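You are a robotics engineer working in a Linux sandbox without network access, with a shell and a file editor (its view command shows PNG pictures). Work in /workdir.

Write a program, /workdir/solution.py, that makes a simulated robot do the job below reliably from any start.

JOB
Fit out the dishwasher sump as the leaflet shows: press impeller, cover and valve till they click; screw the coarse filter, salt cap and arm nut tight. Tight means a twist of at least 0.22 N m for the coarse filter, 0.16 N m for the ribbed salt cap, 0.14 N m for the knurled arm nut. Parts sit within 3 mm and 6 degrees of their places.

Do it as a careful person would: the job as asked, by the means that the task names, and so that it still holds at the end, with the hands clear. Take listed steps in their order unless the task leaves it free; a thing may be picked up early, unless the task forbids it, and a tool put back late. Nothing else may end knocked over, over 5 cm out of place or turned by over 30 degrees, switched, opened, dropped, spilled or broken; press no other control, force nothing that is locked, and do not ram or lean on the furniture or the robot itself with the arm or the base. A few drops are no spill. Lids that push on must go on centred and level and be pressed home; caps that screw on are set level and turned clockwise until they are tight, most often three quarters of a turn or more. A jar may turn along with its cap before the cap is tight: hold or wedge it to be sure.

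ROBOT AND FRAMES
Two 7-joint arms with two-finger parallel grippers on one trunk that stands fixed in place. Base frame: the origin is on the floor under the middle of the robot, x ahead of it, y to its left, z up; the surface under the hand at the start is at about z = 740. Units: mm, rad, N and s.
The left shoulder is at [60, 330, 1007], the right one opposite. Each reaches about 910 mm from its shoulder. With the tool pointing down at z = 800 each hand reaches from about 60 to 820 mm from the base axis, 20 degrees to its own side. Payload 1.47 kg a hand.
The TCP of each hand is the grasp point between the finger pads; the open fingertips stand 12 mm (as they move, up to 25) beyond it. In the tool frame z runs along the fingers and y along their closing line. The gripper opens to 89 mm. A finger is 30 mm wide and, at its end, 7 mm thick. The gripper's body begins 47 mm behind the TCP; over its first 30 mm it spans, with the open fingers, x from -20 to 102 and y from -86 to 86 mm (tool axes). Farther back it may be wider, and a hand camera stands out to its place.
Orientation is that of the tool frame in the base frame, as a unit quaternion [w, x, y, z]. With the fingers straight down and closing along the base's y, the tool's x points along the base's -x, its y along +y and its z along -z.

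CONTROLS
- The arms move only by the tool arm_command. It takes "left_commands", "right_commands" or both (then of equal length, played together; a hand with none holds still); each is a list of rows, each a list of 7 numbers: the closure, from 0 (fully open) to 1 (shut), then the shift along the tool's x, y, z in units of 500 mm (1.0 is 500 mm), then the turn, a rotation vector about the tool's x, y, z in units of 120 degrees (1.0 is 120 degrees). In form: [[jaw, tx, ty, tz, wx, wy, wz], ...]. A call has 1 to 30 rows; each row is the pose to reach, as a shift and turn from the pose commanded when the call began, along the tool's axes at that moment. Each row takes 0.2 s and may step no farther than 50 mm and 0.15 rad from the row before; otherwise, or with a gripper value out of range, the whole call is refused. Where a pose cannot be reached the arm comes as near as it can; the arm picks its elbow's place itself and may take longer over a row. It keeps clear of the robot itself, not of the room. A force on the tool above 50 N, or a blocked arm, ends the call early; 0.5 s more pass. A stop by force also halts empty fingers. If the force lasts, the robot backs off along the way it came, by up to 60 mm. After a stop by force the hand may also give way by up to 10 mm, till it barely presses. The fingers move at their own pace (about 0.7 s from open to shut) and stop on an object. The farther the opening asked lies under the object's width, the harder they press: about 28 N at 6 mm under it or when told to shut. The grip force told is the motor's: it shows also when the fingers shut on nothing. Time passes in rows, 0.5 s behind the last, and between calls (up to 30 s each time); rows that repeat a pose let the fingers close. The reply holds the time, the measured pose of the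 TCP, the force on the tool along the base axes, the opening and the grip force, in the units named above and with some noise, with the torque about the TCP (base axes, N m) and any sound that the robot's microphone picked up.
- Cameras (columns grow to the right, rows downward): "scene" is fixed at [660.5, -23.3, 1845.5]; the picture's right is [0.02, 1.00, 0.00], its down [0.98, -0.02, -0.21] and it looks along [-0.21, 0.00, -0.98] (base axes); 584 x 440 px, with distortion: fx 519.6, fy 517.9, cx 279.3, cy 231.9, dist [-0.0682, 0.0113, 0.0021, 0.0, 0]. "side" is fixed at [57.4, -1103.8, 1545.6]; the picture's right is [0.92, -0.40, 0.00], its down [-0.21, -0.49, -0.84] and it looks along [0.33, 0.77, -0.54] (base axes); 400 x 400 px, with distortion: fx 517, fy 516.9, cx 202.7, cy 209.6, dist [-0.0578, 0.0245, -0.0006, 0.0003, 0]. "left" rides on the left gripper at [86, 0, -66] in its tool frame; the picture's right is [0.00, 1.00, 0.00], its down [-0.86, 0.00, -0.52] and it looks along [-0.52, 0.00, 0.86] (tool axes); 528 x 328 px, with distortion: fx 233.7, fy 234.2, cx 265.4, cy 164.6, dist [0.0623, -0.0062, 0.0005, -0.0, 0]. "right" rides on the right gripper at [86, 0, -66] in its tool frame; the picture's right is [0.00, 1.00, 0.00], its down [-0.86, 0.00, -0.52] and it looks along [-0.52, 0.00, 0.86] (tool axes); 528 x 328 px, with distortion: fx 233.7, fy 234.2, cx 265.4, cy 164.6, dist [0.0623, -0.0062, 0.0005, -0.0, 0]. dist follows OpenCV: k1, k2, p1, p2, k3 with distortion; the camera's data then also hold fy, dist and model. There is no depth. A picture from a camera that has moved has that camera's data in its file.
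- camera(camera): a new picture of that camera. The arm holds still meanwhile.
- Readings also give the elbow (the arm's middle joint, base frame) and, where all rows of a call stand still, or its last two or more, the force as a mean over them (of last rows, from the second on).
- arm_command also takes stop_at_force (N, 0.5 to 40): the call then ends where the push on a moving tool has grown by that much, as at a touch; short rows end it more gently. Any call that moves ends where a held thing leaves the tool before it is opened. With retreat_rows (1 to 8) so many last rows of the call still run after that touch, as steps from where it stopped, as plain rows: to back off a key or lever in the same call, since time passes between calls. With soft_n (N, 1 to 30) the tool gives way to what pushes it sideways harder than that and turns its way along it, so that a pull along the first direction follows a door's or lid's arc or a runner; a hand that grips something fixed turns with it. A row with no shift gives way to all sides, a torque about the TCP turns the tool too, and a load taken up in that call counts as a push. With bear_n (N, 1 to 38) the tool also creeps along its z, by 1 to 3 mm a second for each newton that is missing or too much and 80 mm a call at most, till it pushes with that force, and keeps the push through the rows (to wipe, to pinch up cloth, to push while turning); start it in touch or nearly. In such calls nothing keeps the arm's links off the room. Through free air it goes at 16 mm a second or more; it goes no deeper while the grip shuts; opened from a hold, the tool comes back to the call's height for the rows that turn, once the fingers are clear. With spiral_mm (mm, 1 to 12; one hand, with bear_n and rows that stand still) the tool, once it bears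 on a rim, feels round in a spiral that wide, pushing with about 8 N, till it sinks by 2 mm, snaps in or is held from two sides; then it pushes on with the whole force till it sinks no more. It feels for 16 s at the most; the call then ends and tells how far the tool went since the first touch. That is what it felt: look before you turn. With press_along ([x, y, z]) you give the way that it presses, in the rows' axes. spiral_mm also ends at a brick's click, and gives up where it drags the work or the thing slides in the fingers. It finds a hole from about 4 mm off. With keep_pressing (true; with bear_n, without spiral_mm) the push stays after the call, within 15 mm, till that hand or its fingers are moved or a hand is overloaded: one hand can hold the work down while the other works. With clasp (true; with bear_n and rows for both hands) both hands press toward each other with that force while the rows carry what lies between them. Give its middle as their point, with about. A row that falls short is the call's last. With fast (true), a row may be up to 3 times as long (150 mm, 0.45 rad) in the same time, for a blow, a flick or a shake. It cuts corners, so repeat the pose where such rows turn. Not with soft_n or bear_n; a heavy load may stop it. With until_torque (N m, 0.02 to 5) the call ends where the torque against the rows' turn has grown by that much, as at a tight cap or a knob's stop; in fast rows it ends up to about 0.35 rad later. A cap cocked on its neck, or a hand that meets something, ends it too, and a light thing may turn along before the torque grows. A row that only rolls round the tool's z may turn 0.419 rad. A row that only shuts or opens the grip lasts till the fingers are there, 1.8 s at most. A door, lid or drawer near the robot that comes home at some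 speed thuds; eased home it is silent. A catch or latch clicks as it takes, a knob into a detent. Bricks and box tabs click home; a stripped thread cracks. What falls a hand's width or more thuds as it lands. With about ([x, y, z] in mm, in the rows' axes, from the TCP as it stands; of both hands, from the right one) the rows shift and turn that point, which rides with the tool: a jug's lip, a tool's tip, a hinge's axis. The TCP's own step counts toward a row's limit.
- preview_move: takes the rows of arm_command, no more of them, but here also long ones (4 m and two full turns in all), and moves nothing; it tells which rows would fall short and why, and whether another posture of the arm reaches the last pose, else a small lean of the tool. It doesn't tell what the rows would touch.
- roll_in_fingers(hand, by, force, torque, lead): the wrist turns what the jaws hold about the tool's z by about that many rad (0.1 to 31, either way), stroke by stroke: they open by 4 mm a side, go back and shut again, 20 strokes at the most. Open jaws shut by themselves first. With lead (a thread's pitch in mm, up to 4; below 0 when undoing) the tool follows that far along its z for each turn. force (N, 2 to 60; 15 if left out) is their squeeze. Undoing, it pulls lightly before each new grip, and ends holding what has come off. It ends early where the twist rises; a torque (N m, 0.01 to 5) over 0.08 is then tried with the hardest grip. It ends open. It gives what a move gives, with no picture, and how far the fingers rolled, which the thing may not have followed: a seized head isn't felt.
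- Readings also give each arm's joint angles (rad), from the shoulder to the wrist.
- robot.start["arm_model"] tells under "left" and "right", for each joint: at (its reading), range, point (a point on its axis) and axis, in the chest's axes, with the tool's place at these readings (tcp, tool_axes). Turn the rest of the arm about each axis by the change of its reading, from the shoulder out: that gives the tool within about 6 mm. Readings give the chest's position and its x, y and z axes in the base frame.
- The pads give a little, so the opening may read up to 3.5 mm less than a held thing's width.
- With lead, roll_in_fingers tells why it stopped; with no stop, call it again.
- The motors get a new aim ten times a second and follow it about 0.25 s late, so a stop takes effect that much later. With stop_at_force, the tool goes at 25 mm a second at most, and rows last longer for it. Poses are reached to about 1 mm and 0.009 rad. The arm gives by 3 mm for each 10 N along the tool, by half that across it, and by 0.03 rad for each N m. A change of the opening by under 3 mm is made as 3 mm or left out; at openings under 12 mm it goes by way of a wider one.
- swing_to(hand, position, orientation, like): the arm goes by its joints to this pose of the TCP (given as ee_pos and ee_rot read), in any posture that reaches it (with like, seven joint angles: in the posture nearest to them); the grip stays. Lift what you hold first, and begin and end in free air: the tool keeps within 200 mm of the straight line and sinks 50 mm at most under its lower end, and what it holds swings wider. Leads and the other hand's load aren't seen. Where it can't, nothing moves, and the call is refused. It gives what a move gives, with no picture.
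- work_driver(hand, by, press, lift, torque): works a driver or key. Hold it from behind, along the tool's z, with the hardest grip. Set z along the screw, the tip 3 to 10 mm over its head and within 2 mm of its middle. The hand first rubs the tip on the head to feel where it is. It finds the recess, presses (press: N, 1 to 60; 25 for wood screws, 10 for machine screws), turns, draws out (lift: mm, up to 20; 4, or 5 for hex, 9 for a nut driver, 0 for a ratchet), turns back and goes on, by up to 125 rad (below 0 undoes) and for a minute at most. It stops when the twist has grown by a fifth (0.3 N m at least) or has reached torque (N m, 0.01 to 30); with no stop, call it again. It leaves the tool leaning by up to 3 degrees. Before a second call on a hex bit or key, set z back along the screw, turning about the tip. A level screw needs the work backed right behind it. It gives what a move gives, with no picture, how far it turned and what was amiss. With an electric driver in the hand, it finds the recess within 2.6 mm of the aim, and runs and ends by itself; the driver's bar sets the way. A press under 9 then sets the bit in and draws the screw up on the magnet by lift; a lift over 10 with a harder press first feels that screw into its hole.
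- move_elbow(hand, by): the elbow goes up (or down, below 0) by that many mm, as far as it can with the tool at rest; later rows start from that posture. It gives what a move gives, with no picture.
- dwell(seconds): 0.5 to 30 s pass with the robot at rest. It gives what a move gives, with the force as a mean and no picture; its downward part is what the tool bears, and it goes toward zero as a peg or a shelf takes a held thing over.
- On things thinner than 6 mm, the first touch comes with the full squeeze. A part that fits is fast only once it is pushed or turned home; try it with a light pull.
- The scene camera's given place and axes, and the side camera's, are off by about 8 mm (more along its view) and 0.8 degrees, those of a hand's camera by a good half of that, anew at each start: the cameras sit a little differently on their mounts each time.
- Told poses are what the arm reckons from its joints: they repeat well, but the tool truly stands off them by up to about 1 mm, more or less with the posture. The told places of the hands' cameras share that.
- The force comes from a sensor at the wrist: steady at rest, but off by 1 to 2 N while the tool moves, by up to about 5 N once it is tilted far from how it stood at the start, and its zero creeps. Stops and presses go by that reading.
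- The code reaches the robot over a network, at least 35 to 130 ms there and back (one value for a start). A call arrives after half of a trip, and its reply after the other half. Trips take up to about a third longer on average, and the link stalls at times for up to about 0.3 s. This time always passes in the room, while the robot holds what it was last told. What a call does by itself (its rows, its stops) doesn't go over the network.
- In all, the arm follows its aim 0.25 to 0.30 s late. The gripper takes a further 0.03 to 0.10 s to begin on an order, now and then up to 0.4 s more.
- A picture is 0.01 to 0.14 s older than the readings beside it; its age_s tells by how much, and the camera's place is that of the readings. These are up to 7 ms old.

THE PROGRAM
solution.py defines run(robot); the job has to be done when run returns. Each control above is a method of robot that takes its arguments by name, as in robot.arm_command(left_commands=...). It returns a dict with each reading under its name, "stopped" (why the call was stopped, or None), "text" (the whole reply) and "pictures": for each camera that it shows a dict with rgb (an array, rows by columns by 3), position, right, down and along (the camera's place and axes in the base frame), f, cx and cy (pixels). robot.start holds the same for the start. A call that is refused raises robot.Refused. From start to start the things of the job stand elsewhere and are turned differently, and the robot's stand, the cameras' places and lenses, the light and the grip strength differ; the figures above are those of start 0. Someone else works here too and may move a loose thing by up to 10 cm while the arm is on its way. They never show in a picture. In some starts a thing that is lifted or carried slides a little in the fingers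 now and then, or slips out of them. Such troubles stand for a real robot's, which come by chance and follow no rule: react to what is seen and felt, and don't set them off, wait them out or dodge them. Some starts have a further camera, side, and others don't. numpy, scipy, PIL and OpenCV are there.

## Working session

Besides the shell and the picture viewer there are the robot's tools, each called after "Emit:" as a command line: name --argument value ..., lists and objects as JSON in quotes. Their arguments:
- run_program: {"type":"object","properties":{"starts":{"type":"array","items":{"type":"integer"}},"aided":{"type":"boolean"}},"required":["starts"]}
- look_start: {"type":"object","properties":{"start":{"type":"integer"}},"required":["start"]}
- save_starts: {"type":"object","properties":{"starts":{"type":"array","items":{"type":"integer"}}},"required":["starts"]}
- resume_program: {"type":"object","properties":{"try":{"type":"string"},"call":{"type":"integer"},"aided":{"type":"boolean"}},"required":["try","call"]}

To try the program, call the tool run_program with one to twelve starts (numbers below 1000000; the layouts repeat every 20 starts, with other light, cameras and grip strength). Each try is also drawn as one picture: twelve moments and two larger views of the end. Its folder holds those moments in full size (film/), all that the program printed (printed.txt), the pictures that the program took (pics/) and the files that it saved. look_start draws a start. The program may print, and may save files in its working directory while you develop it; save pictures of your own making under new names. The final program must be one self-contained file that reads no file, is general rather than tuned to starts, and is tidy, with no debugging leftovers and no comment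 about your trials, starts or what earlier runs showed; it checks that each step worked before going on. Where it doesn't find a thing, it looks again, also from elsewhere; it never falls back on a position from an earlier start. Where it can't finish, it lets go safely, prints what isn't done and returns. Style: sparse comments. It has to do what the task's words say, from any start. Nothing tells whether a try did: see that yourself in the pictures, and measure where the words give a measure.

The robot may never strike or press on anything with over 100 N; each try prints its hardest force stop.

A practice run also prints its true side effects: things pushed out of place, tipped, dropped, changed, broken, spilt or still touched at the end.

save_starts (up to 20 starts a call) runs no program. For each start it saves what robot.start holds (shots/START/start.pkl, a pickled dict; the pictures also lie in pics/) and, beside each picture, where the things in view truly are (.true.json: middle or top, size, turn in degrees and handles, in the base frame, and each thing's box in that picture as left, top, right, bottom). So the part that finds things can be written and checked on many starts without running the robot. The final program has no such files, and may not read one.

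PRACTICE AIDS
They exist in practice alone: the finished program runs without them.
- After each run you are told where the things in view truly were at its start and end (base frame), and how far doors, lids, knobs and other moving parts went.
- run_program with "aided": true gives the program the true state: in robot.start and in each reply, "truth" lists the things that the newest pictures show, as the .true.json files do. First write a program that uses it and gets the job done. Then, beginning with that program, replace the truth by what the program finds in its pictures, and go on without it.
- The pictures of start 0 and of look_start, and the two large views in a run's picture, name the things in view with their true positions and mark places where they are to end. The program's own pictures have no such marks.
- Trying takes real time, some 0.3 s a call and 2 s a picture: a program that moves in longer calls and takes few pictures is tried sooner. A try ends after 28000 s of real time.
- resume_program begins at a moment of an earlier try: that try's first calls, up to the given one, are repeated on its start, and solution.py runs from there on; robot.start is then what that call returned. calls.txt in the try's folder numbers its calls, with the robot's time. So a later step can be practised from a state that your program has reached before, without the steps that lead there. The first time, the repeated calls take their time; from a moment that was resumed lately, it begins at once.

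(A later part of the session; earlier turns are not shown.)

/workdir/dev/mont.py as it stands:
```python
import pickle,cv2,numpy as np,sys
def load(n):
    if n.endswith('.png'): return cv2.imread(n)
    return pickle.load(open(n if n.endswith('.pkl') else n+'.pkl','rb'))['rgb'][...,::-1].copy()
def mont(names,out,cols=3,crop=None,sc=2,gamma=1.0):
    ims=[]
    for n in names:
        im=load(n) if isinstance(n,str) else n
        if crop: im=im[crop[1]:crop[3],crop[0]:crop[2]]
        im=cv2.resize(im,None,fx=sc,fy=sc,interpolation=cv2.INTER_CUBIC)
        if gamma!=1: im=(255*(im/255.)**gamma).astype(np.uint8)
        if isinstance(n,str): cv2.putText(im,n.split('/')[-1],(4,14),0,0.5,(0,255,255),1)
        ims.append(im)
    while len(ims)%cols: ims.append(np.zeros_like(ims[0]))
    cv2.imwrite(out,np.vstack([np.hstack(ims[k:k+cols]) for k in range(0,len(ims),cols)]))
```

```bash
cd /workdir/runs; for s in 18 13; do grep -A14 "== coarse" 009_start$s/log.txt | cut -c1-260; grep -A9 "== flat" 009_start$s/log.txt | cut -c1-260; done; grep -h "TRUE coarse filter_after" 009_start*/log.txt; cat 009_start18/printed.txt | tail -20; grep -n "until_torque" 009_start18/calls.txt | cut -c1-200
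```

```text
== coarse filter
     TRUE coarse filter_look [-75. 290.] foot -50.0 -90.0 0
376 grip [-75.2 290.   17.1] F [-0.3  0.1  0. ] Tz -0.01 w 9.9 28.2 
380 hover [-34.3  63.6 101.2] F [-0.2  0.1 -0.5] Tz -0.01 w 9.9 28.4 
     TRUE coarse filter_hover [-33.  64.] foot 31.0 -73.0 1
388 bear foot -23.8 [-31.4  65.2  44.1] F [-1.5  0.8  5.2] Tz -0.04 w 9.9 27.9 
395 turn -2.62 foot -25.4 [-35.2  62.9  42.5] F [ 0.  -0.2  1.4] Tz 0.05 w 9.9 28.5 ['stopped in row 30 (left hand): the torque grew by the amount asked; the commanded pose is now the measured one']
398 open [-35.2  62.9  41.9] F [ 0.   0.1 -0.6] Tz -0.01 w 20.0 0.0 
     TRUE coarse filter_after [-33.  64.] foot -23.0 30.0 0
== bearing ring
     TRUE bearing ring_look [   0. -200.] foot -50.0 -90.0 0
416 grip [   0.3 -199.9  -24.6] F [ 0.9  0.7 -0.1] Tz 0.01 w 31.7 27.4 
420 hover [ 11.6 -29.9 120.8] F [ 0.9  0.8 -0.1] Tz 0.0 w 31.7 28.2 
     TRUE bearing ring_hover [ 12. -30.] foot 96.0 -89.0 0
427 bear foot 59.3 [ 14.1 -27.9  84.9] F [-2.1 -1.4  6.9] Tz 0.01 w 31.7 28.2 
== flat filter
     TRUE flat filter_look [ 60. 245.] foot -42.0 -90.0 0
234 grip [ 59.9 245.  -18.6] F [-0.1  0.  -0.3] Tz -0.01 w 66.9 27.6 
239 hover [-33.   64.5  58.2] F [-0.2  0.  -0.7] Tz -0.01 w 66.9 27.9 
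     TRUE flat filter_hover [-32.  64.] foot 34.0 -90.0 0
246 bear foot 11.5 [-30.3  64.9  35.2] F [-0.9  0.3  5.4] Tz -0.01 w 66.9 27.6 
     TRUE flat filter_stuck [-29.  65.] foot 12.0 -90.0 0
263 spiral foot 6.8 [-35.9  61.   30.5] F [1.7 7.1 7.8] Tz -0.01 w 66.9 28.1 ['the left tool went since the first touch: [-5.7, -3.9, -4.5]']
266 open [-37.4  61.1  31.3] F [-0.3  0.2 -0.4] Tz -0.02 w 76.8 0.1 
     TRUE flat filter_after [-36.  61.] foot 4.0 -89.0 3
== coarse filter
     TRUE coarse filter_look [-75. 290.] foot -50.0 -90.0 0
328 grip [-74.7 290.   18. ] F [ 0.   0.1 -0.1] Tz 0.0 w 9.9 27.8 
332 hover [-33.8  63.6 100.8] F [ 0.   0.1 -0.3] Tz -0.01 w 9.9 27.6 
     TRUE coarse filter_hover [-34.  64.] foot 33.0 -75.0 0
338 bear foot -21.3 [-33.5  64.2  46.6] F [-1.9  1.4  6.1] Tz 0.02 w 9.9 28.0 
343 turn -1.21 foot -23.3 [-33.6  64.8  44.6] F [-0.3  0.6  0.2] Tz -0.34 w 9.9 27.9 ['stopped in row 22 (left hand): the torque grew by the amount asked; the commanded pose is now the measured one']
346 open [-33.6  64.7  44.4] F [0.  0.4 0. ] Tz -0.01 w 20.1 0.1 
     TRUE coarse filter_after [-33.  64.] foot -23.0 111.0 0
== bearing ring
     TRUE bearing ring_look [   0. -200.] foot -50.0 -90.0 0
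361 grip [-2.000e-01 -2.004e+02 -2.440e+01] F [-0.3  0.  -0.3] Tz 0.0 w 31.9 27.9 
365 hover [ 11.9 -29.9 120.8] F [-0.3 -0.1 -0.7] Tz 0.0 w 31.9 28.2 
     TRUE bearing ring_hover [ 12. -29.] foot 95.0 -88.0 0
371 bear foot 34.2 [ 12.1 -30.2  59.8] F [-4.5 -2.4  7.7] Tz 0.03 w 31.9 27.9 
== flat filter
     TRUE flat filter_look [ 60. 245.] foot -42.0 -90.0 0
213 grip [ 60.1 245.8 -18.1] F [-0.2  0.1  0. ] Tz -0.01 w 66.9 27.3 
217 hover [-32.3  64.6  56.2] F [ 0.  -0.2 -0.5] Tz 0.0 w 66.9 28.2 
     TRUE flat filter_hover [-32.  64.] foot 32.0 -90.0 0
221 bear foot 9.1 [-32.8  63.3  32.8] F [-0.8  1.   5.4] Tz 0.02 w 66.9 28.2 
     TRUE flat filter_stuck [-33.  63.] foot 3.0 -90.0 6
228 spiral foot 8.6 [-33.8  64.4  32.3] F [-0.2  0.3  1.3] Tz 0.0 w 66.9 27.9 ['the left tool went since the first touch: [-1.2, 1.0, -0.3]', 'stopped in row 3 (left hand): it sank and bears again, or is held from two sides; the commanded pose is now the measu
230 open [-33.9  64.5  32.3] F [-0.2 -0.1  0. ] Tz -0.01 w 76.8 0.1 
     TRUE flat filter_after [-33.  64.] foot 0.0 -90.0 0
     TRUE coarse filter_after [-33.  64.] foot -23.0 113.0 0
     TRUE coarse filter_after [-33.  64.] foot -23.0 111.0 0
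     TRUE coarse filter_after [-33.  64.] foot -23.0 30.0 0
     TRUE coarse filter_after [-33.  65.] foot -23.0 115.0 0
     TRUE coarse filter_after [-34.  64.] foot -23.0 113.0 0
```

```bash
cd /workdir/dev && python3 -c "
from mont import mont
d='/workdir/runs/009_start18/'
mont([d+'coarse_filter_look',d+'flat_filter_hover',d+'flat_filter_stuck',d+'flat_filter_after',d+'final',d+'knurled_arm_nut_after'],'/tmp/b01.png',2,sc=1.5)
"; ls /workdir/runs/009_start18/film
```

```text
00_0s.png
01_28s.png
02_52s.png
03_78s.png
04_115s.png
05_145s.png
06_182s.png
07_228s.png
08_299s.png
09_427s.png
10_532s.png
11_703s.png
```

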